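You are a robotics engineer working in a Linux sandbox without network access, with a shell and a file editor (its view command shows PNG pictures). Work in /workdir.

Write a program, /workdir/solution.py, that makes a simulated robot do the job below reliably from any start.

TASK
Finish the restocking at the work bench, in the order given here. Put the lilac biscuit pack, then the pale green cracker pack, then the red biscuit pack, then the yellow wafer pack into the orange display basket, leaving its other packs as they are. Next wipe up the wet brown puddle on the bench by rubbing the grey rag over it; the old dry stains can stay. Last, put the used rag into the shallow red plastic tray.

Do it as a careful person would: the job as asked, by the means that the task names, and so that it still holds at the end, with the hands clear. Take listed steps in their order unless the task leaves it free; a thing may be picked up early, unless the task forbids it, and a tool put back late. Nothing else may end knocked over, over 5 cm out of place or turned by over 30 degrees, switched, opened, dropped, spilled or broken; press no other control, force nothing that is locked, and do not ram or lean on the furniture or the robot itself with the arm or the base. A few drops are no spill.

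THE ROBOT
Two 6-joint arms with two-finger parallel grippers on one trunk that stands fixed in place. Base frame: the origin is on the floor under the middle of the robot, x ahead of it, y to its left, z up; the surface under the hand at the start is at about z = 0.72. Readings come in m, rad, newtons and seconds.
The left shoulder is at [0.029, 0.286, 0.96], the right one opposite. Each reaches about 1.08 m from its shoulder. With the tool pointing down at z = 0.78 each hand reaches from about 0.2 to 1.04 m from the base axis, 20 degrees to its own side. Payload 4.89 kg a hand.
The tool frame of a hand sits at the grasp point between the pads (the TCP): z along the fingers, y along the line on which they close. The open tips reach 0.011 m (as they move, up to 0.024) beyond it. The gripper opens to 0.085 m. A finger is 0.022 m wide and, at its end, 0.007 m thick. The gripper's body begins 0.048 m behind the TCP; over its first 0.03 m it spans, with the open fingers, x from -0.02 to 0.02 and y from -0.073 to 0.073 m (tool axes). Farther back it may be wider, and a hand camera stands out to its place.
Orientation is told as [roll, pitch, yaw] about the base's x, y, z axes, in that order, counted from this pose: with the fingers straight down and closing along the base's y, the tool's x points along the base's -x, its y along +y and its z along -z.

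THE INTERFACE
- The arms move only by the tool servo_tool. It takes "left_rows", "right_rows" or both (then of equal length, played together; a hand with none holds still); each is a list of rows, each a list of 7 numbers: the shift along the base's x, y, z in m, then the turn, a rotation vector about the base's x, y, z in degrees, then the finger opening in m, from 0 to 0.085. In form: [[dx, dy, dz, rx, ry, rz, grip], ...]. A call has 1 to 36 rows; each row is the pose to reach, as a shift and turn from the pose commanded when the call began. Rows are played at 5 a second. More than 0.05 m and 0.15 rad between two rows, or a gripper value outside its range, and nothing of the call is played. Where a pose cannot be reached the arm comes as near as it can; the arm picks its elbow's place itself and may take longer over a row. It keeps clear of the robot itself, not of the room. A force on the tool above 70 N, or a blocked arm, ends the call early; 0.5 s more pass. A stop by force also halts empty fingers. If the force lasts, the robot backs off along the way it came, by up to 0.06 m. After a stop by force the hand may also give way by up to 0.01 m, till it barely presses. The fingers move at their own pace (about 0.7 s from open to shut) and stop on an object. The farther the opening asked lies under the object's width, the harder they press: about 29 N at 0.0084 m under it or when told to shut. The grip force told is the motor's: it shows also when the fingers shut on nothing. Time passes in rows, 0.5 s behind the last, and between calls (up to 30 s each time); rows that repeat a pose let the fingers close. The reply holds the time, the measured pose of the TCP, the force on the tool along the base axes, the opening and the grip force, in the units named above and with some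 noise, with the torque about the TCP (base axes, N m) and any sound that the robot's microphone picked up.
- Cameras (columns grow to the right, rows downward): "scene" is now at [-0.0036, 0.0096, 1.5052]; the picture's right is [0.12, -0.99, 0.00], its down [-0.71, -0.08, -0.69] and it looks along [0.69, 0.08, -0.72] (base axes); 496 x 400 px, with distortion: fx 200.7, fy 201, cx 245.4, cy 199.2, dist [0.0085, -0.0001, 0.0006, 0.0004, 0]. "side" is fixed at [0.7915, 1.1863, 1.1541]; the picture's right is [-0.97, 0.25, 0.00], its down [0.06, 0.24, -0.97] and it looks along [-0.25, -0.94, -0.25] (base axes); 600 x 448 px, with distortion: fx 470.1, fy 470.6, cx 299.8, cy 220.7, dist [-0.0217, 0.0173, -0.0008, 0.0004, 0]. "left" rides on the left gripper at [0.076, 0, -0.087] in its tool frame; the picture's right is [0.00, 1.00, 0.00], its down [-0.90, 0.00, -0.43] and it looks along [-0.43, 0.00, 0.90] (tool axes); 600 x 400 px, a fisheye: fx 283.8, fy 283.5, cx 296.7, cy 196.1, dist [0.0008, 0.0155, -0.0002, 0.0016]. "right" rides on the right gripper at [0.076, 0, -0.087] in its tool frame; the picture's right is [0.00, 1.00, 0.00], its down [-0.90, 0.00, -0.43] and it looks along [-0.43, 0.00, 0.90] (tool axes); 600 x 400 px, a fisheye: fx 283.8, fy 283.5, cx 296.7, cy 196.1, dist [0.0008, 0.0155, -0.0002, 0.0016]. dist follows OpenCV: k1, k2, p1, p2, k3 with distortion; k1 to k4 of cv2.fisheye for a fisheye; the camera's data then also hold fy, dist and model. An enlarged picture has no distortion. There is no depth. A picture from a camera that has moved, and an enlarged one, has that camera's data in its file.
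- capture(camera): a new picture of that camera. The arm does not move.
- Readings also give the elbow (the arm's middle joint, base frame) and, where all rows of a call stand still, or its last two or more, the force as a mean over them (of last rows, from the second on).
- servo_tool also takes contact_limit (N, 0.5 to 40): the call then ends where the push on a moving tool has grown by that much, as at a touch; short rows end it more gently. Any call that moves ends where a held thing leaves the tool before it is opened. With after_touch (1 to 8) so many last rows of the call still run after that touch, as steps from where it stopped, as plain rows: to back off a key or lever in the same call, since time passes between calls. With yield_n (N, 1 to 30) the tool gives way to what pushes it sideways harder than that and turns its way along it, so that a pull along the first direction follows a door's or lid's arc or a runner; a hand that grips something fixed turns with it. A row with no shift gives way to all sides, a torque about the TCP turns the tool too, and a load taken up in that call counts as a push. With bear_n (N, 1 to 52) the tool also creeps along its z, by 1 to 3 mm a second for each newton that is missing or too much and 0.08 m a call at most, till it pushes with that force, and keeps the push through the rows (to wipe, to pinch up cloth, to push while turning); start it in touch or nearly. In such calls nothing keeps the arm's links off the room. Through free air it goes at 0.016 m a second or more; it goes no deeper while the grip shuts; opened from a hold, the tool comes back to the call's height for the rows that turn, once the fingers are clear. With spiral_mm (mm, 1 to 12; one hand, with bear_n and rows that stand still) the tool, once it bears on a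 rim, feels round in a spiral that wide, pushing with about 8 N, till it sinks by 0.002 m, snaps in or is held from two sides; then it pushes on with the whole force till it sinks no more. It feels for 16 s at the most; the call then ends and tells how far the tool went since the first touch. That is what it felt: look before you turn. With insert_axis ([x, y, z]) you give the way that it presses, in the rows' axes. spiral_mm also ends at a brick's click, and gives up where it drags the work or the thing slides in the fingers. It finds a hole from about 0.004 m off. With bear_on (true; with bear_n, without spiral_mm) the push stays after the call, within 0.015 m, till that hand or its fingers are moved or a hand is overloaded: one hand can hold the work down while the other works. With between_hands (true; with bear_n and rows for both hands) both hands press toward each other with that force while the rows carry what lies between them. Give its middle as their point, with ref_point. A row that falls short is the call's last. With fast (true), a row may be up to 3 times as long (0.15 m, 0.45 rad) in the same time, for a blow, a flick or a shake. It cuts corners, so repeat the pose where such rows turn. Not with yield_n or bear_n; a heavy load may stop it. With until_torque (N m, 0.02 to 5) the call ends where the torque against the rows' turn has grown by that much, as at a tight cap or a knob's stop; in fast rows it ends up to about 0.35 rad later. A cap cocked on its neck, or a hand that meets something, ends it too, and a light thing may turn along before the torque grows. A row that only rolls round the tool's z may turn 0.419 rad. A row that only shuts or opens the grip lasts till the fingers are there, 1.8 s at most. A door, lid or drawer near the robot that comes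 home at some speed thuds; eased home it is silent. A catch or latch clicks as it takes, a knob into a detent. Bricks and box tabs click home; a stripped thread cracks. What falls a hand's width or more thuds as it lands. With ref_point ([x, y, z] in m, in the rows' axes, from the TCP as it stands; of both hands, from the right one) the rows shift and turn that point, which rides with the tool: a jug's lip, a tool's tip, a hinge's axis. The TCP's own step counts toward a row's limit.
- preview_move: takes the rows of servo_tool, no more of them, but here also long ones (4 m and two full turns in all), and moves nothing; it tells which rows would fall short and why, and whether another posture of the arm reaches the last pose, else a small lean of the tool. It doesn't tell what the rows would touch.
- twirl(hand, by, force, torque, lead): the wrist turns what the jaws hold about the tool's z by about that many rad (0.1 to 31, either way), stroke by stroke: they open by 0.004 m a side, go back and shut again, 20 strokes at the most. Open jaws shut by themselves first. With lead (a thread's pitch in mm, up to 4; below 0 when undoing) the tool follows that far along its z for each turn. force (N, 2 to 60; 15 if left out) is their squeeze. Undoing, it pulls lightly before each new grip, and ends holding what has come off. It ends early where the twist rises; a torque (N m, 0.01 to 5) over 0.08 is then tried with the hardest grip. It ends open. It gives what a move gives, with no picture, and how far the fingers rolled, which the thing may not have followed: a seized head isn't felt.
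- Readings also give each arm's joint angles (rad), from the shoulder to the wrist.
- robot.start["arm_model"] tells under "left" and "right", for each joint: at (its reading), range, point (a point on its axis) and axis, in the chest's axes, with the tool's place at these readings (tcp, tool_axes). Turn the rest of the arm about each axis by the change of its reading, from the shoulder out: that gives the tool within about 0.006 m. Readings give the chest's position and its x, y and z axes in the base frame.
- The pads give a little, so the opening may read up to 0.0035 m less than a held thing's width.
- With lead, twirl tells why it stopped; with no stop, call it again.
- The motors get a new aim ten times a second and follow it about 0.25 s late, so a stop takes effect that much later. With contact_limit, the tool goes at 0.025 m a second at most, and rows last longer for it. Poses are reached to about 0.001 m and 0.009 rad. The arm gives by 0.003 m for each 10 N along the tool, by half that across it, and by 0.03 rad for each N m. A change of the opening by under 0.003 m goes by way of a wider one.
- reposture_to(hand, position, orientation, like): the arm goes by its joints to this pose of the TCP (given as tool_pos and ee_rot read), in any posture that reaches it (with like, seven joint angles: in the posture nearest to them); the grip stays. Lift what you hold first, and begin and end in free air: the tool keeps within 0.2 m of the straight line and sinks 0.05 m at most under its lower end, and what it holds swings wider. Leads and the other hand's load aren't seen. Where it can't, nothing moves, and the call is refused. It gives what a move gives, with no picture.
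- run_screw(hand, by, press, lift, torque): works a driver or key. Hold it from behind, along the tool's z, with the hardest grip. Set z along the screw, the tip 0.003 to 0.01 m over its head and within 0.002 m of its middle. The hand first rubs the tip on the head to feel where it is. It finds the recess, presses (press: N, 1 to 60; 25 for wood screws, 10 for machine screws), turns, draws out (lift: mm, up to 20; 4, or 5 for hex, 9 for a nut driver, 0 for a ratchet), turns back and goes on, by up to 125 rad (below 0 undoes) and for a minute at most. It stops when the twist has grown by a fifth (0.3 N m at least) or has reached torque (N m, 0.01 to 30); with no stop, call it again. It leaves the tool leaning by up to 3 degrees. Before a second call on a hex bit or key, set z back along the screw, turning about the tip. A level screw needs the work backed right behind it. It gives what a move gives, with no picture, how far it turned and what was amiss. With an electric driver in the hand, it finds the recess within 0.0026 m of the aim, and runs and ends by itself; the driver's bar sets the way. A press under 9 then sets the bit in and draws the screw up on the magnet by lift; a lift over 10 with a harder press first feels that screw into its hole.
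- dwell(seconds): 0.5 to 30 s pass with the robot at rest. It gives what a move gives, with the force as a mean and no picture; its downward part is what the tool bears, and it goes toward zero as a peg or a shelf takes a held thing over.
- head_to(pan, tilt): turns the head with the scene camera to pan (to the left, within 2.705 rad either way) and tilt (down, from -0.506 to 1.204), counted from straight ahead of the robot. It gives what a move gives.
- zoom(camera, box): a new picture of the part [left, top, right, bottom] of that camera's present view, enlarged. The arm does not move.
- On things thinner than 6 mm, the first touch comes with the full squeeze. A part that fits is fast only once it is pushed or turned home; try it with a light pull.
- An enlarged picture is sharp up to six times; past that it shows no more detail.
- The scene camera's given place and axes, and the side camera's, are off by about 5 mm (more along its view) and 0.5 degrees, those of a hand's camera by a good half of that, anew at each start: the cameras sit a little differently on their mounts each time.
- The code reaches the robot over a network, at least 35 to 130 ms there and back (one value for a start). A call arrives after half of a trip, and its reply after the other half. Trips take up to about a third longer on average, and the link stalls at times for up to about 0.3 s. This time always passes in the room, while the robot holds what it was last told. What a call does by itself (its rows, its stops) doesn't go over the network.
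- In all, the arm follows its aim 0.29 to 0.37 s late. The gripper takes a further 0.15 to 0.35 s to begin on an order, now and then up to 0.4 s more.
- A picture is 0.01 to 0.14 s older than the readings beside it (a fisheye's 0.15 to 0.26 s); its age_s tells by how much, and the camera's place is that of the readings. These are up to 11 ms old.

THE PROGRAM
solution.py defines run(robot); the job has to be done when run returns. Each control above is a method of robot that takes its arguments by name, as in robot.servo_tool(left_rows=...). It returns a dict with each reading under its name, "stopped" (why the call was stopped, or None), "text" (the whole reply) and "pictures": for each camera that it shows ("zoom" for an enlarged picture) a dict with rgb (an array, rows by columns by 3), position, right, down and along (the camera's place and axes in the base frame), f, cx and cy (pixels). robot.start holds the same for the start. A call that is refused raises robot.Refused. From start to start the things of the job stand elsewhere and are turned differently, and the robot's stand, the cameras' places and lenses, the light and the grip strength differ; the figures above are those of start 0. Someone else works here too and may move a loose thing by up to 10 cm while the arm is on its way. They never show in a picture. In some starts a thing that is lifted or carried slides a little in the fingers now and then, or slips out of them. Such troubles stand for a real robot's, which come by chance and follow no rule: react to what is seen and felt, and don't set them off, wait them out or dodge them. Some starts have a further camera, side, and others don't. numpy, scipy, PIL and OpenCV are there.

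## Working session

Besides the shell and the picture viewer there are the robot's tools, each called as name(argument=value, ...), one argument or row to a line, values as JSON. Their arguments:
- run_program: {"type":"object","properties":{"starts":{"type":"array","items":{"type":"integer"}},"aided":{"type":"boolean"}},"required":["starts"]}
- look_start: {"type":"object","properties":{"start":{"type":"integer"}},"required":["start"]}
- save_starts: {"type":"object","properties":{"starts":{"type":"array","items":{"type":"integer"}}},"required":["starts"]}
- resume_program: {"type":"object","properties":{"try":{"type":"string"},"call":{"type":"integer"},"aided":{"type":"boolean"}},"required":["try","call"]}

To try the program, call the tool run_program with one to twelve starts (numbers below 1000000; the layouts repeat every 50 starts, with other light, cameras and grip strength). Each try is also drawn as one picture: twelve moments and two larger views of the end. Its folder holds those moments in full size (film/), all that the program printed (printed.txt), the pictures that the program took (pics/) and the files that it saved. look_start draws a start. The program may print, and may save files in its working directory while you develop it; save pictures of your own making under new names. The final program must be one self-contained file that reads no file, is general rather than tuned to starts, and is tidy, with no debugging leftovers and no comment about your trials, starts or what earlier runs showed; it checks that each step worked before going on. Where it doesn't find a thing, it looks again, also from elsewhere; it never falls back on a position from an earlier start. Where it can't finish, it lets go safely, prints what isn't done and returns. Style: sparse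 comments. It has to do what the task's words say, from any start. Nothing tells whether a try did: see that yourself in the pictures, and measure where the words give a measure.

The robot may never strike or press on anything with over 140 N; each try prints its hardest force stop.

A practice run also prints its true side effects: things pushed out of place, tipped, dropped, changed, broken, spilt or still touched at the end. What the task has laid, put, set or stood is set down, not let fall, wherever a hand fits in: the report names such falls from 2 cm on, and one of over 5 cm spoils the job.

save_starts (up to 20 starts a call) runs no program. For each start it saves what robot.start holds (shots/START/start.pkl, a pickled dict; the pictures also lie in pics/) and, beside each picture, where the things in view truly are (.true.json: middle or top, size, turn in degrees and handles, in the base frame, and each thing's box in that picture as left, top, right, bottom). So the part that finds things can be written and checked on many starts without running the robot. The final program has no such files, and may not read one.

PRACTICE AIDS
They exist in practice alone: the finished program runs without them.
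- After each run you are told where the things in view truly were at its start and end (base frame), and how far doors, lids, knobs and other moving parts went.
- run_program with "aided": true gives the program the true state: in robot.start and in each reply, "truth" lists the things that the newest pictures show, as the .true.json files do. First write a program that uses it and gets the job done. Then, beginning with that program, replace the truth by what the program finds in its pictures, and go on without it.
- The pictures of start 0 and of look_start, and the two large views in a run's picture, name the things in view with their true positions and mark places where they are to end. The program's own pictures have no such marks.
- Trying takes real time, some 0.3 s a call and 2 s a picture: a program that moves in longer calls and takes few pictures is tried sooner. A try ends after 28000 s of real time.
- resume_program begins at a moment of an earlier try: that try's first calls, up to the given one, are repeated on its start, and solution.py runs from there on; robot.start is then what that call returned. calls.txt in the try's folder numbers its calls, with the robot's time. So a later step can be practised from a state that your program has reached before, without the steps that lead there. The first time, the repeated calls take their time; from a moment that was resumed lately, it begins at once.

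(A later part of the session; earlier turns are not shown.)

```bash
cd /workdir/dev; cat p2_plan.py
```

```text
# ---------------------------------------------------------------- planning

STRETCH_RANGE = (0.172, 0.810)
ROLL_LIMIT = 2.9
TIP_GAP = 0.0015
RELEASE_GAP = 0.007
TRUNK_FRONT, TRUNK_TOP = 0.18, 0.80
IDLE_ARM, IDLE_ARM_RADIUS = np.array([0.10, 0.36]), 0.125
CARRY_Z = RIM_Z + 0.04
PINCH_Z = BENCH_Z + 0.025

# A grip: the tool's lean about its closing line, and its shift along the pack.
Grip = namedtuple("Grip", "lean shift")
Slide = namedtuple("Slide", "hand tcp rpy way room score")
Plan = namedtuple("Plan", "hand grip place entry rpy spot top clearance score")


def pack_points(kind):
    return at_height([(a, b) for a in (-1, -0.5, 0, 0.5, 1) for b in (-1, 0, 1)] * half_size(kind), 0)


def grip_pose(kind, grip, bottom, turn):
    """TCP and rotation of the hand, for a pack with the middle of its underside at bottom."""
    lean, shift = np.broadcast_arrays(*grip)
    rotation = turn * Rotation.from_rotvec(lean[..., None] * [0, 1, 0])
    tip = np.stack([shift, 0 * shift, TIP_GAP + FINGER_HALF * np.abs(np.sin(lean))], -1)
    return bottom + turn.apply(tip) + rotation.apply(UP) * tip_reach(kind.width), rotation


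def lying_pose(kind, grip, pose, base):
    """TCP and rotation of the hand, for a pack that lies flat."""
    return grip_pose(kind, grip, at_height(pose, base), Rotation.from_rotvec(pose[2] * UP))


def grip_in_hand(view, kind, grip, tcp, rpy):
    """The grip on a held pack as the hand's camera shows it, or None if the pack hangs askew."""
    home, rotation = lying_pose(kind, grip, np.zeros(3), 0)
    turn = rotation * Rotation.from_euler("xyz", rpy).inv()
    moved = copy.copy(view)
    moved.picture = dict(view.picture, position=home + turn.apply(view.picture["position"] - tcp),
                         **{axis: turn.apply(np.array(view.picture[axis])) for axis in ("right", "down", "along")})
    seeds = np.outer(np.linspace(-0.04, 0.04, 17), [1, 0, 0])
    fit = fit_outline(moved, view.likeness(kind.colour), kind, seeds, 0)
    return Grip(grip.lean, grip.shift - fit.pose[0]) if fit.contrast > 0.45 else None


def overreach(hand, tcp, axes):
    arm = posture(hand, tcp, axes)
    return np.maximum.reduce([0 * arm.roll, arm.stretch - STRETCH_RANGE[1],
                              STRETCH_RANGE[0] - arm.stretch, 0.1 * (np.abs(arm.roll) - ROLL_LIMIT)])


def easy_yaw(hand, point, yaw):
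    """Of two opposite yaws, the one nearer the middle of the wrist's range."""
    heading = posture(hand, at_height(point, BENCH_Z), tool_axes([0, 0, 0])).heading
    return heading + wrap(yaw - heading, np.pi)


def upright(hand, point, yaw):
    """Orientation for one yaw or many, leaned just enough to keep the wrist off the shoulder."""
    axis = np.cross(UP, unit(at_height(point[:2] - shoulder(hand)[:2], 0)))
    for angle in np.arange(0, 0.5, 0.02):
        lean = Rotation.from_rotvec(angle * axis)
        if posture(hand, at_height(point, PINCH_Z), tool_axes(lean.as_euler("xyz"))).stretch > 0.185:
            break
    return (lean * Rotation.from_rotvec(np.multiply.outer(easy_yaw(hand, point, yaw), UP))).as_euler("xyz")


def wall_distance(basket, points):
    """Distance to the basket's flared walls."""
    x, y = np.moveaxis(to_local(basket, points), -1, 0)
    rise = ramp(points[..., 2], BENCH_Z, RIM_Z)
    corner = 0.025 + 0.015 * rise
    outward = corner_distance(np.abs(x) - 0.187 - 0.021 * rise + corner,
                              np.abs(y) - 0.134 - 0.035 * rise + corner) - corner
    thickness = 0.01 + 0.014 * rise
    top = np.where(y < 0, LIP_Z + (RIM_Z - LIP_Z) * ramp(np.abs(x), 0.11, 0.17), RIM_Z)
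    return corner_distance(np.maximum(-outward, outward - thickness), points[..., 2] - top)


class Scene:
    """What is known of the bench and the basket, and the plans that follow from it."""

    def __init__(self):
        self.basket = None
        self.stock = None
        self.clutter = np.ones(WORKSPACE.shape)
        self.packs = {}
        self.laid = {}
        self.blocked = []
        self.refused = []
        self.random = np.random.default_rng(0)

    def in_basket(self, point):
        return bool((np.abs(to_local(self.basket, point)) < [0.2, 0.155]).all())

    def opening(self, kind):
        """How wide the fingers are as they come down round a pack."""
        return min(OPEN, kind.width + (0.012 if self.in_basket(self.packs[kind].pose) else 0.022))

    def note_laid(self, kind, outline):
        spot = at_height(to_local(self.basket, outline.pose), outline.pose[2] - self.basket[2])
        self.laid[kind] = spot, outline.base + kind.height

    def support(self, local, margin):
        """Height of what lies in the basket, with the outlines grown by a margin."""
        height = np.full(local.shape[:-1], FLOOR_Z)
        for kind, (spot, top) in self.laid.items():
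            height = np.where(outline_distance(kind, spot, local) < margin, np.maximum(height, top), height)
        return height

    def stock_distance(self, points):
        beside = BASKET_FLOOR.read(self.stock, to_local(self.basket, points))
        return corner_distance(beside, points[..., 2] - STOCK_Z)

    def pack_distances(self, kind, points):
        """Distances to the packs of the job other than this one."""
        z, local = points[..., 2], to_local(self.basket, points)
        return [corner_distance(outline_distance(other, lying.pose, points), z - lying.base - other.height)
                for other, lying in self.packs.items() if other is not kind] \
            + [corner_distance(outline_distance(other, spot, local), z - top)
               for other, (spot, top) in self.laid.items() if other is not kind]

    def room(self, hand, kind, tcp, axes, opening):
        """Room round the hand as it comes down to a pack, for each of many poses."""
        points, radii = arm_spheres(hand, tcp, axes, opening)
        z = points[..., 2]
        gaps = [wall_distance(self.basket, points + rise * UP) - 0.003 for rise in (0, 0.05, 0.1, 0.15)]
        gaps += [self.stock_distance(points) + 0.003,
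                 corner_distance(WORKSPACE.read(self.clutter, points), z - CLUTTER_Z),
                 corner_distance(points[..., 0] - TRUNK_FRONT, z - TRUNK_TOP) - 0.01,
                 np.linalg.norm(points[..., :2] - IDLE_ARM * [1, -SIDE[hand]], axis=-1) - IDLE_ARM_RADIUS]
        gaps += [gap + 0.008 for gap in self.pack_distances(kind, points)]
        room = np.minimum((np.minimum.reduce(gaps) - radii).min(1), 0.02)
        for refused_hand, refused_axes in self.refused:
            room -= 0.03 * (refused_hand == hand) * (np.linalg.norm(axes - refused_axes, axis=(1, 2)) < 0.25)
        return room - 3 * np.maximum(overreach(hand, tcp, axes), overreach(hand, tcp + 0.1 * UP, axes))

    def pick_options(self, hand, kind, grip, slide=0.0):
        """The pack's pose as taken from either end, each with the room for the given grips."""
        lying, options = self.packs[kind], []
        for pose in (lying.pose, lying.pose + np.pi * UP):
            tcp, rotation = lying_pose(kind, Grip(*map(np.atleast_1d, grip)), pose, lying.base)
            axes = rotation.as_matrix() * [-1, 1, -1]
            options.append((self.room(hand, kind, tcp + slide, axes, self.opening(kind)), pose))
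        return options

    def evolve(self, score, low, high, count, breed):
        """The best of many random trials, bred further. Trials begin with x, y, yaw, roll and pitch."""
        pool = self.random.uniform(low, high, (count, len(high)))
        pool[:, 3:5] *= self.random.uniform(size=(count, 1))
        scores = score(pool)
        for spread in np.geomspace(0.2, 0.012, 14):
            # The best of each breed go on, so that no kind of solution dies out early.
            group = np.floor(pool[:, 2] / (np.pi / 4)) + breed(pool)
            order = np.argsort(-scores)
            keep = np.concatenate([order[group[order] == s][:2] for s in np.unique(group)] + [order[:12]])
            children = np.repeat(pool[keep], 16, 0)
            children += self.random.normal(size=children.shape) * (high - low) * spread \
                * self.random.uniform(0.2, 1, (len(children), 1))
            children[:, 2] = wrap(children[:, 2])
            children = children.clip(low, high)
            keep = np.unique(keep)
            pool, scores = np.vstack([pool[keep], children]), np.append(scores[keep], score(children))
        return pool[[scores.argmax()]]

    def _judge_slide(self, hand, kind, trials, off_bench):
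        pose, base = self.packs[kind][:2]
        spot, rpy, way = trials[:, :2], trials[:, [3, 4, 2]], at_height(trials[:, 7:], 0)
        axes = tool_axes(rpy)
        top = base + kind.height + FINGER_HALF * np.abs(np.sin(rpy[:, 1]))
        tcp = at_height(to_world(pose, spot), top) - tip_reach(0) * axes[..., 2]
        room = np.minimum(*(self.room(hand, kind, at, axes, 0) for at in (tcp, tcp + way)))
        room_after = np.max([option[0] for taker in SIDE
                             for option in self.pick_options(taker, kind, Grip(*trials[:, 5:7].T), way)], 0)

        outline = at_height(to_world(pose, pack_points(kind)), base + 0.004)
        points = outline + np.linspace(0 * way, way, 4)[:, :, None]
        gaps = [wall_distance(self.basket, points), self.stock_distance(points)]
        gaps += [0.15 * gap for gap in self.pack_distances(kind, points)]
        if not self.in_basket(pose):
            gaps += [WORKSPACE.read(self.clutter, points), -WORKSPACE.read(off_bench, points)]
        squeeze = np.maximum(-np.min(gaps, 0).min(-1), 0)
        score = 3 * np.minimum(room, 0.004) + 0.2 * room + 1.3 * np.minimum(room_after, 0.015) \
            - 4 * (squeeze.max(0) - squeeze[0]) - 0.05 * np.linalg.norm(way, axis=1) \
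            - 0.15 * np.linalg.norm(spot, axis=1) - 0.01 * (rpy[:, :2] ** 2).sum(1)
        return tcp, rpy, way, room, score

    def plan_slide(self, hand, kind, bench):
        """Search for a way to draw a pack with the shut fingers to where a hand can take it."""
        off_bench = WORKSPACE.distance(bench)
        high = np.array([*(half_size(kind) - 0.012), np.pi, 0.4, 0.6, 0.5, 0.28 * kind.length, 0.1, 0.1])
        best = self.evolve(lambda trials: self._judge_slide(hand, kind, trials, off_bench)[-1],
                           -high, high, 4000, lambda trials: (trials[:, 7:] > 0) @ [0.1, 0.2])
        return Slide(hand, *(part[0] for part in self._judge_slide(hand, kind, best, off_bench)))

    def _judge(self, hand, kind, trials, held):
        x, y, yaw, roll, pitch, lean, shift, back = trials.T
        grip = Grip(lean, shift)
        turn = Rotation.from_euler("xyz", np.column_stack([roll, pitch, yaw + self.basket[2]]))
        bottom = at_height(to_world(self.basket, trials[:, :2]), 0.0)
        tcp, rotation = grip_pose(kind, grip, bottom, turn)
        axes = rotation.as_matrix() * [-1, 1, -1]

        outline = pack_points(kind)
        pack = bottom[:, None] + outline @ turn.as_matrix().transpose(0, 2, 1)
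        tips = [(a * FINGER_HALF, b * (kind.width / 2 + 0.01), tip_reach(kind.width))
                for a in (-1, 1) for b in (-1, 1)]
        lowest = np.concatenate([pack, tcp[:, None] + np.array(tips) @ axes.transpose(0, 2, 1)], 1)
        height = (self.support(to_local(self.basket, lowest), 0.007) - lowest[..., 2]).max(1)
        rest = self.support(trials[:, :2], -0.016)
        under = self.support(to_local(self.basket, pack), 0.005).max(1)
        fall = height - rest
        off_pile = sum(np.linalg.norm(trials[:, :2] - spot[:2], axis=1)
                       * (outline_distance(other, spot, trials[:, :2]) < 0.02)
                       for other, (spot, _) in self.laid.items())

        tcp, pack = tcp + height[:, None] * UP, pack + height[:, None, None] * UP
        points, radii = arm_spheres(hand, tcp, axes, kind.width + RELEASE_GAP)
        points, radii = np.concatenate([points, pack], 1), np.append(radii, np.full(len(outline), 0.002))
        way_out = at_height(back[:, None] * unit((shoulder(hand) - tcp)[:, :2]), CARRY_Z - pack[..., 2].min(1))
        clearance = np.full(len(trials), 0.022)
        for part in (0, 0.25, 0.5, 0.75):
            moved = points + part * way_out[:, None]
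            gap = wall_distance(self.basket, moved)
            if part < 0.5:
                gap = np.minimum(gap, self.stock_distance(moved))
            clearance = np.minimum(clearance, (gap - radii).min(1))
        clearance -= 3 * (overreach(hand, tcp, axes) + overreach(hand, tcp + way_out, axes))

        # Far spots are filled first, and the bare floor goes before a pile.
        score = np.minimum(clearance, 0.0105 + 0.3 * clearance) - 0.6 * fall - 3 * np.maximum(fall - 0.01, 0) \
            - 0.45 * (rest - FLOOR_Z) - 2 * (under - rest) - 0.08 * off_pile - 0.01 * back \
            + np.where(rest > FLOOR_Z, -0.002, 0.05 * (bottom[:, 0] - self.basket[0]))
        score -= 4 * np.maximum(0.009 - clearance, 0)
        for spot in self.blocked:
            score -= 0.01 * ((np.hypot(x - spot[0], y - spot[1]) < 0.02) & (np.abs(wrap(yaw - spot[2])) < 0.4))
        if not held:
            margin = np.maximum(*(m for m, _ in self.pick_options(hand, kind, grip)))
            score -= 0.02 * lean ** 2 + 0.2 * np.abs(shift) + 0.5 * (0.02 - margin) \
                + 3 * np.maximum(0.008 - margin, 0)
        return Plan(hand, grip, tcp, tcp + way_out, rotation, trials[:, :3], under + kind.height, clearance, score)

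    def plan(self, hand, kind, grip=None):
        """Search for the roomiest way to lay a pack in the basket, with any grip or a given one."""
        high = np.array([0.14, 0.10, np.pi, 0.28, 0.2, 0.5, 0.28 * kind.length, 0.05])
        low = np.append(-high[:-1], 0)
        if grip is not None:
            low[5:7] = high[5:7] = grip
        best = self.evolve(lambda trials: self._judge(hand, kind, trials, grip is not None).score,
                           low, high, 5000, lambda trials: self.support(trials[:, :2], 0.01))
        best = self._judge(hand, kind, best, grip is not None)
        return Plan(hand, Grip(best.grip.lean[0], best.grip.shift[0]), best.place[0], best.entry[0],
                    best.rpy.as_euler("xyz")[0], best.spot[0], best.top[0], best.clearance[0], best.score[0])

    def plan_pinch(self, hand, rag, tray, attempt):
        """TCP and orientation for pinching the rag near its folds, away from the basket and the tray's rim."""
        yaw = 0.8 * attempt
        spots, rpys = rag.core[::7], upright(hand, rag.folds, yaw + np.radians(np.arange(-90, 90, 15)))
        tcps, rpys = at_height(np.tile(spots, (len(rpys), 1)), PINCH_Z), np.repeat(rpys, len(spots), 0)
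        axes = tool_axes(rpys)
        points, radii = arm_spheres(hand, tcps, axes, OPEN)
        room = (wall_distance(self.basket, points) - radii).min(1)
        cost = np.linalg.norm(tcps[:, :2] - rag.folds, axis=1) + 0.01 * np.abs(wrap(rpys[:, 2] - yaw, np.pi)) \
            + 20 * (np.maximum(0.01 - room, 0) + overreach(hand, tcps, axes))
        if tray is not None:
            swept = Grid((0, 0), (FINGER_HALF, 0.05), 0.007).xy.reshape(-1, 2)
            off_rim = outline_distance(TRAY, tray, to_world(at_height(tcps, rpys[:, 2]), swept)) + 0.007
            cost += 4 * np.maximum(0.035 - np.maximum(off_rim.min(1), -off_rim.max(1)), 0)
            tcps[off_rim.min(1) < 0, 2] += max(0.011 - 0.004 * attempt, 0.003)
        return tcps[cost.argmin()], rpys[cost.argmin()]
```

```bash
cd /workdir/dev; sed -n 1,420p p3_job.py
```

```text
# ---------------------------------------------------------------- moving and looking

class Unfinished(Exception):
    """A step of the job could not be done."""


class Blocked(Unfinished):
    """An arm did not get where it was sent."""


class Lost(Exception):
    """What the hand held is no longer in it."""


class Body:
    """Motion to absolute poses, and pictures as views."""

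    def __init__(self, robot):
        self.robot = robot
        self.readings = dict(robot.start)
        self.grips = dict.fromkeys(SIDE, OPEN)
        self.least_width = dict.fromkeys(SIDE, 0.0)
        self.mounts = {hand: [] for hand in SIDE}
        self.whites = {}
        self.bench = np.zeros(WORKSPACE.shape, bool)

    def tcp(self, hand):
        return np.array(self.readings[hand + "_tool_pos"])

    def rpy(self, hand):
        return np.array(self.readings[hand + "_ee_rot"])

    def width(self, hand):
        return self.readings[hand + "_gripper_width"]

    def play(self, hand, shifts, **options):
        """One servo call; tells whether it ran to its end."""
        rows = [[*map(float, shift), self.grips[hand]] for shift in shifts]
        self.readings.update(self.robot.servo_tool(**{hand + "_rows": rows}, **options))
        if self.width(hand) < self.least_width[hand] != 0:
            raise Lost
        return not self.readings["stopped"]

    def grip(self, hand, opening):
        self.grips[hand], self.least_width[hand] = float(opening), 0.0
        self.play(hand, np.zeros((2, 6)))
        return self.width(hand)

    def hold(self, hand, least_width):
        """From now on, fingers that close to less than this have lost their load."""
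        self.least_width[hand] = least_width

    def shifts(self, hand, points, rpys):
        turns = Rotation.from_euler("xyz", rpys) * Rotation.from_euler("xyz", self.rpy(hand)).inv()
        return np.hstack([points - self.tcp(hand), turns.as_rotvec(degrees=True)])

    def reaches(self, hand, point, rpy):
        row = [*map(float, self.shifts(hand, point, rpy)), self.grips[hand]]
        return "fall short" not in self.robot.preview_move(**{hand + "_rows": [row]})["text"]

    def path(self, hand, stops, pace):
        """Poses, a row apart, that ease the wrist through stops and turn it the way its last joint allows."""
        points = np.array([self.tcp(hand), *(point for point, _ in stops)], float)
        rpys = np.array([self.rpy(hand), *(rpy for _, rpy in stops)], float)
        arm = posture(hand, points, tool_axes(rpys))
        rpys[:, 2] = arm.heading + arm.roll + wrap(rpys[:, 2] - arm.heading - arm.roll)
        corners = np.hstack([arm.wrist, rpys])

        def tcps(states):
            return states[:, :3] + HAND_LENGTH * tool_axes(states[:, 3:])[..., 2]

        states = [corners[0]] * 2
        for a, b in zip(corners, corners[1:]):
            length = 20 * np.linalg.norm(np.diff(tcps(np.linspace(a, b, 21)), axis=0), axis=1).max()
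            steps = max(length / pace, np.abs(b - a)[3:].sum() / 0.135, 1)
            states.extend(np.linspace(a, b, int(np.ceil(steps)) + 1)[1:])
        states = np.array(states + [corners[-1]] * 3)
        states = (states[:-2] + states[1:-1] + states[2:]) / 3
        return tcps(states), states[:, 3:]

    def move(self, hand, stops, pace):
        """Tells whether the last of the stops was reached."""
        points, rpys = self.path(hand, stops, pace)
        while len(points):
            count = np.cumprod(np.abs(rpys[:36] - rpys[0]).sum(1) < 2.8).sum()
            played = self.play(hand, self.shifts(hand, points[:count], rpys[:count]))
            left = self.shifts(hand, points[count - 1], rpys[count - 1])
            if not played or np.linalg.norm(left[:3]) > 0.009 or np.linalg.norm(left[3:]) > 3:
                return False
            # The next call starts with the pose just reached, which keeps its first row short.
            points, rpys = (part[count - (count < len(part)):] for part in (points, rpys))
        return True

    def follow(self, hand, route, pace=0.04):
        """Follow the stops that route() gives, asking for them anew if the arm is held up."""
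        for _ in range(3):
            if self.move(hand, route(), pace):
                return
            self.play(hand, np.zeros((3, 6)))
            pace = min(pace, 0.02)
        raise Blocked(f"the {hand} arm did not reach {np.round(route()[-1][0], 2)}")

    def go(self, hand, point, rpy=None, pace=0.04):
        stops = [(point, self.rpy(hand) if rpy is None else rpy)]
        self.follow(hand, lambda: stops, pace)

    def above(self, hand, z):
        return within_reach(hand, at_height(self.tcp(hand), z), self.rpy(hand))

    def rise(self, hand, z, pace=0.04):
        if self.tcp(hand)[2] < z - 0.01:
            self.go(hand, self.above(hand, z), pace=pace)

    def travel(self, hand, point, rpy):
        """Go to a pose by way of a height that clears everything on the bench."""
        def route():
            shift, stops = self.shifts(hand, point, rpy), []
            near = 0.04 if min(point[2], self.tcp(hand)[2]) > CARRY_Z else 0.01
            if np.linalg.norm(shift[:2]) > near or np.linalg.norm(shift[3:]) > 5:
                if self.tcp(hand)[2] < TRAVEL_Z - 0.02:
                    stops.append((self.above(hand, TRAVEL_Z), self.rpy(hand)))
                if point[2] < TRAVEL_Z - 0.03:
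                    stops.append((within_reach(hand, at_height(point, TRAVEL_Z), rpy), rpy))
            return stops + [(point, rpy)]

        if (np.abs(self.shifts(hand, point, rpy)) > [0.005] * 3 + [1.5] * 3).any():
            self.follow(hand, route)

    def feel(self, hand, point, force):
        """Creep toward a point; tells whether something was touched on the way."""
        way = point - self.tcp(hand)
        steps = int(np.clip(np.linalg.norm(way) / 0.004, 2, 36))
        shifts = np.linspace(0, 1, steps + 1)[1:, None] * np.append(way, [0, 0, 0])
        touched = not self.play(hand, shifts, contact_limit=force)
        if "leant on" in self.readings["text"] or "arm was blocked" in self.readings["text"]:
            raise Blocked(f"the {hand} arm met something")
        return touched

    def view(self, camera, picture):
        view = View(dict(picture), robot_spheres(self.readings), self.whites.get(camera), self.bench)
        self.whites.setdefault(camera, view.white)
        if camera in SIDE:
            axes, mounts = tool_axes(self.rpy(camera)), self.mounts[camera]
            if self.width(camera) > OPEN - 0.002 and len(mounts) < 7:
                offset, fit = mount_error(view, self.tcp(camera), axes, self.width(camera))
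                if fit > 0.55:
                    mounts.append(offset)
            if mounts:
                view.picture["position"] = picture["position"] + axes @ np.median(mounts, 0)
        return view

    def look(self, camera):
        return self.view(camera, self.robot.capture(camera=camera)["pictures"][camera])

    def look_from_head(self, point, radius):
        """An enlarged picture of the surroundings of a point."""
        x, y, z = point - np.asarray(self.robot.start["pictures"]["scene"]["position"])
        tilt = min(np.arctan2(-z, np.hypot(x, y)), 1.15)
        reply = self.robot.head_to(pan=float(np.arctan2(y, x)), tilt=float(tilt))
        self.readings.update(reply)
        picture = self.robot.capture(camera="scene")["pictures"]["scene"]
        size = np.array(picture["rgb"].shape[1::-1])
        half = size * np.clip(picture["f"] * radius / np.linalg.norm([x, y, z]) / size[1], 0.09, 0.45)
        middle = project(picture, point).clip(half, size - half)
        box = [int(v) for v in (*(middle - half), *(middle + half))]
        return self.view("scene", self.robot.zoom(camera="scene", box=box)["pictures"]["zoom"])


def other(hand):
    return "right" if hand == "left" else "left"


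def nearer_hand(point):
    return "left" if point[1] > 0 else "right"


def within_reach(hand, point, rpy):
    """The point, shifted to or from the shoulder until the hand can be there."""
    point, axes = np.array(point, float), tool_axes(rpy)
    for _ in range(100):
        stretch = posture(hand, point, axes).stretch
        if 0.2 < stretch < STRETCH_RANGE[1]:
            break
        point[:2] += np.sign(0.5 - stretch) * 0.005 * unit((point - shoulder(hand))[:2])
    return point


# ---------------------------------------------------------------- the job

TRAVEL_Z = RIM_Z + 0.08
SURVEY_Z = BENCH_Z + 0.35
SURVEY_SPOTS = ((0.45, 0.25), (0.45, -0.3), (0.75, 0.35), (0.75, -0.35), (0.6, -0.01), (0.6, -0.6))
HOVER = 0.055
RUB_FORCE = 8
SLIDE_FORCE = 3


class Job:
    def __init__(self, robot):
        self.body, self.scene = Body(robot), Scene()
        self.tray = self.rag_place = self.puddle = None
        self.taken_from = {}
        self.todo = [f"put the {kind.name} into the basket" for kind in PACKS]
        self.todo += ["wipe up the puddle", "put the rag into the tray"]

    def run(self):
        self.survey()
        for kind in PACKS:
            self.restock(kind)
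            self.todo.pop(0)
        for step in (self.wipe, self.stow_rag):
            step()
            self.todo.pop(0)

    def park(self, hand):
        self.body.travel(hand, np.array([0.47, 0.56 * SIDE[hand], SURVEY_Z]), [0, 0, 0])

    def travel(self, hand, point, rpy):
        self.park(other(hand))
        self.body.travel(hand, point, rpy)

    def look_at(self, hand, point, z=SURVEY_Z):
        rpy = [0, 0.15, 0.5 * easy_yaw(hand, point, 0)]
        self.travel(hand, within_reach(hand, at_height(point, z), rpy), rpy)
        return self.body.look(hand)

    def more_views(self, near=None):
        """Views from one place after another, for finding something; both hands must be empty."""
        if near is not None:
            yield self.look_at(nearer_hand(near), near, TRAVEL_Z + 0.04)
        for hand in SIDE:
            self.park(hand)
        yield self.body.look_from_head(np.array([0.58, 0.0, BENCH_Z]), 0.6)
        for spot in SURVEY_SPOTS:
            yield self.look_at(nearer_hand(spot), spot)

    def search(self, name, finder, near=None):
        for view in self.more_views(near):
            found = finder(view)
            if found is not None:
                return found
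        raise Unfinished(f"the {name} was not found")

    def on_bench(self, view, kind, least, near=None):
        scene = self.scene

        def accept(fit):
            on_tray = self.tray is not None and outline_distance(TRAY, self.tray, fit.pose) < 0.01
            elsewhere = scene.in_basket(fit.pose) or on_tray and kind.colour in TRAY.colour \
                or WORKSPACE.read(scene.clutter, fit.pose[None])[0] < -0.01 \
                or near is not None and np.linalg.norm((fit.pose - near)[:2]) > 0.16
            return not elsewhere and stands_out(view, kind, fit)

        return find_on_bench(view, kind, least, accept)

    def see_tray(self, view, least=0.4):
        found = find_on_bench(view, TRAY, least)
        if found is not None:
            self.tray = found.pose
        return found

    # -- first look

    def survey(self):
        body, scene = self.body, self.scene
        pictures = body.robot.start["pictures"]
        views = [body.view(camera, pictures[camera]) for camera in (*SIDE, "scene") if camera in pictures]
        for hand in SIDE:
            self.park(hand)
        views[2:] = [body.look("right"), body.look_from_head(np.array([0.68, 0.0, BENCH_Z]), 0.55)]
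        body.bench = WORKSPACE.hull(np.any([view.bare for view in views], 0))
        scene.basket = find_basket(views)
        if scene.basket is None:
            scene.basket = self.search("basket", lambda view: find_basket([view, views[-1]]))
        self.map_basket()

        def first(finder):
            return next((found for found in map(finder, views) if found is not None), None)

        first(self.see_rag)
        first(lambda view: self.see_tray(view, 0.6))
        packs = {kind: first(lambda view: self.on_bench(view, kind, 0.75)) for kind in PACKS}
        scene.packs = {kind: found for kind, found in packs.items() if found is not None}
        self.puddle = first(find_puddle)
        bare = np.any([view.bare for view in views], 0)
        basket = (np.abs(to_local(scene.basket, WORKSPACE.xy)) < [0.25, 0.21]).all(-1)
        clutter = np.any([find_clutter(view) for view in views], 0) & ~bare & ~basket
        scene.clutter = WORKSPACE.distance(WORKSPACE.opened(clutter, 0.02))

    def basket_views(self, hands, nearest_first=False):
        """Views into the basket from above, each of which has corrected its pose."""
        body = self.body
        for hand in hands:
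            above = at_height(self.scene.basket, RIM_Z + 0.16)
            heading = posture(hand, above, tool_axes([0, 0, 0])).heading
            # The picture's wider side runs along the basket.
            rolls = wrap(self.scene.basket[2] - heading + np.pi * np.array([0.5, -0.5, 0])).clip(-2.8, 2.8)
            if nearest_first:
                now = posture(hand, body.tcp(hand), tool_axes(body.rpy(hand))).roll
                rolls = sorted(rolls[:2], key=lambda roll: abs(roll - now))
            for roll in rolls:
                rpy = [0, 0.2 if abs(roll) > 0.9 else -0.2, heading + roll]
                self.travel(hand, within_reach(hand, above, rpy), rpy)
                view = body.look(hand)
                if self.track_basket(view):
                    yield view

    def map_basket(self):
        """Fit the basket from above and see where its own packs stand."""
        scene = self.scene
        stock, known = np.ones(BASKET_FLOOR.shape, bool), np.zeros(BASKET_FLOOR.shape, bool)
        middle = (np.abs(BASKET_FLOOR.xy) < [0.15, 0.11]).all(-1)
        hand = nearer_hand(scene.basket)
        for view in self.basket_views((hand, other(hand))):
            found, seen = find_stock(view, scene.basket)
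            stock, known = stock & found, known | seen
            if known[middle].mean() > 0.97:
                break
        if known[middle].mean() < 0.7:
            raise Unfinished("the inside of the basket could not be seen")
        scene.stock = BASKET_FLOOR.distance(stock) - 0.003

    def track_basket(self, view):
        pose, fit = refine_basket(view, self.scene.basket)
        if fit < 0.7:
            rough = find_basket([view])
            starts = [self.scene.basket + np.pi * UP] + ([] if rough is None else [rough])
            better = max((refine_basket(view, start) for start in starts), key=lambda found: found[1])
            pose, fit = better if better[1] > fit + 0.1 else (pose, fit)
        if fit > 0.55:
            self.scene.basket = pose
        return fit > 0.55

    # -- packs

    def restock(self, kind):
        body, scene = self.body, self.scene
        scene.refused.clear()
        for _ in range(12):
            if kind not in scene.packs:
                scene.packs[kind] = self.locate(kind)
            plan = max((scene.plan(hand, kind) for hand in SIDE), key=lambda p: p.score)
            room = max(room[0] for room, _ in scene.pick_options(plan.hand, kind, plan.grip))
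            try:
                if room > 0.003 or not self.slide_pack(kind):
                    if room < -0.003:
                        break
                    grip = self.pick(kind, plan)
                    if grip is not None and self.lay(kind, plan, grip):
                        return
            except Lost:
                body.grip(plan.hand, kind.width)
            except Blocked:
                hand = min(SIDE, key=lambda side: body.tcp(side)[2])
                scene.refused.append((hand, tool_axes(body.rpy(hand))))
                scene.blocked.append(plan.spot)
            for hand in SIDE:
                self.put_back(hand)
        found = scene.packs.pop(kind, None) or self.locate(kind)
        if not scene.in_basket(found.pose):
            raise Unfinished(f"the {kind.name} could not be brought into the basket")
        print(f"The {kind.name} fell into the basket and could not be taken up again to be set down.")
        scene.note_laid(kind, found)

    def locate(self, kind):
        """Find a pack anew, on the bench or in the basket."""
        scene = self.scene
        into_basket = self.basket_views((nearer_hand(scene.basket),))
        for count, view in enumerate(self.more_views()):
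            found = self.on_bench(view, kind, 0.45)
            if found is not None and found.contrast < 0.75:
                closer = self.look_at(nearer_hand(found.pose), found.pose, TRAVEL_Z)
                found = self.on_bench(closer, kind, 0.68 if count < 3 else 0.5, found.pose)
            if found is None and count % 2 == 0:
                view = next(into_basket, None)
                found = view and find_in_basket(view, kind, scene.basket)
            if found is not None:
                return found
        raise Unfinished(f"the {kind.name} was not found")

    def pick(self, kind, plan):
        """Take up a pack; gives the grip as it came out, or None to plan again."""
        body, scene, hand, grip = self.body, self.scene, plan.hand, plan.grip
        roll = posture(hand, plan.place, tool_axes(plan.rpy)).roll

        def ease(option):
            room, pose = option
            tcp, rpy = self.grasp(kind, grip, pose[2])
            return room[0] - 0.001 * abs(posture(hand, tcp, tool_axes(rpy)).roll - roll)

        yaw = max(scene.pick_options(hand, kind, grip), key=ease)[1][2]
        aim, aim_rpy = self.grasp(kind, grip, yaw)
        opening = body.grips[hand] = scene.opening(kind)
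        self.travel(hand, aim + HOVER * UP, aim_rpy)
        if not self.sight(hand, kind):
            return None
        tcp, rpy = self.grasp(kind, grip, yaw)
        if np.linalg.norm(tcp - aim) > 0.02 or abs(wrap(rpy[2] - aim_rpy[2])) > 0.15:
            return None
        if not body.reaches(hand, tcp, rpy):
            raise Blocked(f"the {kind.name} is out of reach")
        body.go(hand, tcp + 0.02 * UP, rpy)
        touched = body.feel(hand, tcp, 4)
        if not self.sight(hand, kind):
            return None
        off = to_local([*self.grasp(kind, grip, yaw)[0][:2], rpy[2]], body.tcp(hand))
        if (np.abs(off) > [0.012, 0.008]).any():
            return None
        if touched:
            # The tips swing down as they close.
            swing = tip_reach(kind.width) - tip_reach(opening)
            body.go(hand, body.tcp(hand) + swing * UP)
        if abs(body.grip(hand, 0) - kind.width) > 0.006:
            body.grip(hand, opening)
            return None
        body.hold(hand, kind.width - 0.012)
        self.taken_from[hand] = body.tcp(hand), body.rpy(hand)
        del scene.packs[kind]
```

```bash
cd /workdir/dev; sed -n 420,700p p3_job.py
```

```text
        del scene.packs[kind]
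        return Grip(grip.lean, grip.shift + off[0])

    def grasp(self, kind, grip, yaw):
        """TCP and orientation for gripping a pack where it was last seen, from the end nearest a yaw."""
        (x, y, seen_yaw), base = self.scene.packs[kind][:2]
        tcp, rotation = lying_pose(kind, grip, np.array([x, y, yaw + wrap(seen_yaw - yaw, np.pi)]), base)
        return tcp, rotation.as_euler("xyz")

    def sight(self, hand, kind):
        """Update a pack's pose from the hand's camera; tells whether it is still about there."""
        scene, view = self.scene, self.body.look(hand)
        last = scene.packs.pop(kind).pose
        if scene.in_basket(last):
            found = find_in_basket(view, kind, scene.basket)
        else:
            found = self.on_bench(view, kind, 0.45, last)
        if found is not None:
            scene.packs[kind] = found
        return found is not None

    def slide_pack(self, kind):
        """Draw a hemmed-in pack into the open with the finger tips; tells whether that could be tried."""
        body, scene = self.body, self.scene
        hand, tcp, rpy, way, room, _ = max((scene.plan_slide(hand, kind, body.bench) for hand in SIDE),
                                           key=lambda slide: slide.score)
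        if room < 0 or np.linalg.norm(way) < 0.004:
            return False
        before = scene.packs[kind].pose
        body.grips[hand] = 0.0
        self.travel(hand, tcp + HOVER * UP, rpy)
        if self.sight(hand, kind):
            error = at_height(scene.packs[kind].pose - before, 0)
            if np.linalg.norm(error) < 0.012 and body.feel(hand, tcp + error - 0.02 * UP, 3):
                steps = np.clip(np.arange(-2, 18) / 16, 0, 1)
                body.play(hand, np.outer(steps, [*way, 0, 0, 0]), bear_n=SLIDE_FORCE)
                body.rise(hand, tcp[2] + 0.1, pace=0.02)
                self.sight(hand, kind)
        scene.refused.clear()
        return True

    def lay(self, kind, plan, grip):
        """Carry a held pack to the basket and set it down; tells whether it then lies there."""
        body, scene, hand = self.body, self.scene, plan.hand
        for attempt in range(6):
            self.travel(hand, plan.entry, plan.rpy)
            view = body.look(hand)
            seen = grip_in_hand(view, kind, grip, body.tcp(hand), body.rpy(hand))
            grip = seen or grip
            if attempt < 3 and (basket_has_moved(view, scene.basket) and self.basket_shift(hand) > 0.006
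                                or abs(grip.shift - plan.grip.shift) > 0.008):
                plan = scene.plan(hand, kind, grip)
                continue
            if plan.clearance < 0:
                break
            self.travel(hand, plan.entry, plan.rpy)
            if seen and not scene.blocked:
                body.go(hand, plan.place + 0.025 * unit(plan.entry - plan.place), pace=0.03)
            excess = self.lower(hand, plan)
            if excess < min(0.016 + 0.008 * len(scene.blocked), 0.035):
                body.grip(hand, kind.width + RELEASE_GAP)
                scene.laid[kind] = plan.spot, plan.top + max(excess, 0)
                scene.blocked.clear()
                body.go(hand, plan.entry, pace=0.025)
                return self.check_laid(hand, kind)
            scene.blocked.append(plan.spot)
            body.go(hand, plan.entry, pace=0.025)
            if len(scene.blocked) == 1:
                self.basket_shift(hand)
            plan = scene.plan(hand, kind, grip)
        return False

    def lower(self, hand, plan):
        """Go down into the basket until the pack rests; tells how much higher than planned that is."""
        body = self.body

        def excess():
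            return body.tcp(hand)[2] - plan.place[2]

        try:
            for force in (2.5, 3.5, 3.5):
                before = excess()
                touched = body.feel(hand, plan.place - 0.012 * UP, force)
                if not touched or not 0.006 < excess() < before - 0.002:
                    break
        except Blocked:
            return np.inf
        except Lost:
            if excess() > 0.01:
                raise
        return excess()

    def basket_shift(self, hand):
        """Look at the basket again, and tell how far it was from where it was thought to be."""
        before = self.scene.basket
        next(self.basket_views((hand,), nearest_first=True), None)
        return np.linalg.norm((self.scene.basket - before) * [1, 1, 0.1])

    def check_laid(self, hand, kind):
        """A pack counts as laid if it shows in the basket, or at least nowhere on the bench."""
        scene, view = self.scene, self.body.look(hand)
        spot, top = scene.laid[kind]
        pose = at_height(to_world(scene.basket, spot[:2]), spot[2] + scene.basket[2])
        if shows_at(view, kind, pose, top):
            return True
        found = find_in_basket(view, kind, scene.basket)
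        if found is not None:
            scene.note_laid(kind, found)
            return True
        found = self.on_bench(next(self.more_views()), kind, 0.6)
        if found is not None:
            scene.packs[kind] = found
            del scene.laid[kind]
        return found is None

    # -- rag

    def see_rag(self, view):
        self.see_tray(view, 0.55)
        rag = find_rag(view, self.tray)
        if rag is not None:
            self.rag_place = rag.folds
        return rag

    def take_rag(self, hand):
        body = self.body
        for attempt in range(6):
            rag = self.search("rag", self.see_rag, self.rag_place)
            pinch, rpy = self.scene.plan_pinch(hand, rag, self.tray, attempt)
            body.grips[hand] = OPEN
            self.travel(hand, at_height(pinch, BENCH_Z + 0.14), rpy)
            again = find_rag(body.look(hand), self.tray) or rag
            if np.linalg.norm(again.folds - rag.folds) > 0.035 + 0.015 * attempt:
                continue
            body.go(hand, at_height(pinch, BENCH_Z + 0.07))
            body.feel(hand, pinch, 6)
            if bared_share(body.look(hand), again.points) > 0.12 + 0.1 * attempt:
                continue
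            body.grips[hand] = 0.0
            body.play(hand, np.outer([0, 0, 0.3, 0.6, 1, 1, 1], [0, 0, 0.005, 0, 0, 0]))
            if body.width(hand) > (0.005 if attempt < 3 else 0.0025):
                body.hold(hand, 0.0012)
                self.taken_from[hand] = body.tcp(hand), body.rpy(hand)
                return
            body.grip(hand, OPEN)
        raise Unfinished("the rag could not be picked up")

    def with_rag(self, hand, action):
        """Do something with the rag in hand, picking it up again whenever it is lost."""
        for _ in range(5):
            try:
                if not self.body.least_width[hand]:
                    self.take_rag(hand)
                return action()
            except Lost:
                self.rag_place = self.body.tcp(hand)
                self.body.grip(hand, OPEN)
        raise Unfinished("the rag keeps slipping out of the hand")

    def wipe(self):
        body, hand = self.body, "left"
        near = None if self.puddle is None else self.puddle.mean(0)
        wet = self.puddle = self.search("puddle", find_puddle, near)
        patch = Grid(wet.mean(0), np.ptp(wet, axis=0) / 2 + 0.09, 0.0015)
        puddle = patch.grown(patch.marked(wet), 0.002)
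        from_puddle = patch.distance(puddle)
        middle = at_height(wet.mean(0), BENCH_Z)
        self.park(hand)
        tint, _ = brown_tint(body.look_from_head(middle, 0.17), patch)
        stains = patch.grown(patch.large((tint > 0.018) & (from_puddle > 0.025), 3e-5), 0.015)
        watched = (from_puddle < 0.06) & ~stains

        for _ in range(4):
            self.with_rag(hand, lambda: self.rub(hand, wet))
            tint, seen = brown_tint(body.look_from_head(middle, 0.17), patch)
            film = patch.large((tint > 0.022) & seen & watched, 3e-5) | puddle & ~seen
            if not film.any():
                return
            wet = patch.xy[film]
        if patch.area(film) > 0.05 * patch.area(puddle):
            raise Unfinished("a wet film still shows where the puddle was")

    def rub(self, hand, wet):
        """Rub to and fro over wet points, keeping off the tray, then lift the rag out of the view."""
        body = self.body
        body.rise(hand, TRAVEL_Z)
        middle = wet.mean(0)
        self.see_tray(body.look_from_head(at_height(middle if self.tray is None else self.tray, BENCH_Z), 0.3))
        away = np.array([0.0, -SIDE[hand]])
        if self.tray is not None:
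            away = tray_push(self.tray, middle[None])[1][0]
        frame = np.array([*middle, np.arctan2(away[1], away[0]) - np.pi / 2])
        local = to_local(frame, wet)
        low, high = local.min(0) - [0.025, 0.008], local.max(0) + [0.025, 0.008]
        lanes = np.linspace(high[1], low[1], int((high[1] - low[1]) / 0.018) + 2)
        lanes = np.append(lanes, (lanes[:0:-1] + lanes[-2::-1]) / 2)
        stroke = np.linspace(low[0], high[0], int((high[0] - low[0]) / 0.02) + 2)
        path = to_world(frame, [(x, y) for i, y in enumerate([*lanes, high[1]]) for x in stroke[::(-1) ** i]])
        if self.tray is not None:
            gap, outward = tray_push(self.tray, path)
            path += np.clip(0.04 - gap, 0, 0.04)[:, None] * outward

        self.travel(hand, at_height(path[0], TRAVEL_Z), [0, 0, easy_yaw(hand, middle, frame[2])])
        body.go(hand, at_height(path[0], BENCH_Z + 0.065), pace=0.025)
        body.feel(hand, at_height(path[0], BENCH_Z + 0.02), 5)
        for part in np.array_split(path, len(path) // 34 + 1):
            shifts = np.pad(part - body.tcp(hand)[:2], ((1, 1), (0, 4)))
            shifts[-1] = shifts[-2]
            if not body.play(hand, shifts, bear_n=RUB_FORCE):
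                break
        body.rise(hand, TRAVEL_Z, pace=0.03)
        body.go(hand, at_height(self.puddle.mean(0) + [0.08, 0.25 * SIDE[hand]], TRAVEL_Z))

    def stow_rag(self):
        body, hand = self.body, "left"
        for _ in range(4):
            self.with_rag(hand, lambda: self.lay_rag(hand))
            rag = self.see_rag(body.look(hand)) or self.search("rag", self.see_rag, self.tray)
            inside = (outline_distance(TRAY, self.tray, rag.points) < 0).mean()
            if inside > 0.93:
                return
        if inside < 0.75:
            raise Unfinished("the rag hangs out of the tray")

    def tray_views(self, hand):
        """Views in which to look for the tray while one hand holds the rag."""
        body = self.body
        yield body.look(hand)
        yield body.look_from_head(at_height(body.tcp(hand), BENCH_Z), 0.35)
        yield from self.more_views()

    def lay_rag(self, hand):
        body = self.body
        body.rise(hand, TRAVEL_Z)
        for _ in range(4):
            aim = self.tray
            if aim is not None:
                self.travel(hand, at_height(aim, TRAVEL_Z), [0, 0, easy_yaw(hand, aim, aim[2] + np.pi / 2)])
            if not any(self.see_tray(view) for view in self.tray_views(hand)):
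                raise Unfinished("the tray was not found")
            if aim is not None and np.linalg.norm((self.tray - aim)[:2]) < 0.03:
                break
        body.go(hand, at_height(self.tray, BENCH_Z + 0.19), upright(hand, self.tray, self.tray[2]))
        body.go(hand, at_height(self.tray, BENCH_Z + 0.075), pace=0.015)
        body.feel(hand, at_height(self.tray, BENCH_Z + 0.033), 3)
        body.grip(hand, min(OPEN, body.width(hand) + 0.04))
        body.rise(hand, BENCH_Z + 0.13, pace=0.015)
        body.grips[hand] = OPEN
        body.rise(hand, TRAVEL_Z + 0.03)

    # -- giving up

    def put_back(self, hand):
        """Set what a hand still holds down where it was taken from."""
        body = self.body
        if body.least_width[hand]:
            tcp, rpy = self.taken_from[hand]
            with suppress(Lost):
                self.travel(hand, tcp + 0.05 * UP, rpy)
                body.feel(hand, tcp, 4)
            body.grip(hand, min(OPEN, max(body.width(hand) + 0.01, 0.05)))
        body.rise(hand, TRAVEL_Z - 0.02, pace=0.025)

    def let_go(self):
        for step in (self.put_back, self.park):
            for hand in SIDE:
                with suppress(Unfinished, Lost, self.body.robot.Refused):
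                    step(hand)


def run(robot):
    job = Job(robot)
    try:
        job.run()
    except (Unfinished, robot.Refused) as problem:
        print(f"Stopped: {problem}. Not done: {'; '.join(job.todo)}.")
    finally:
        job.let_go()
```

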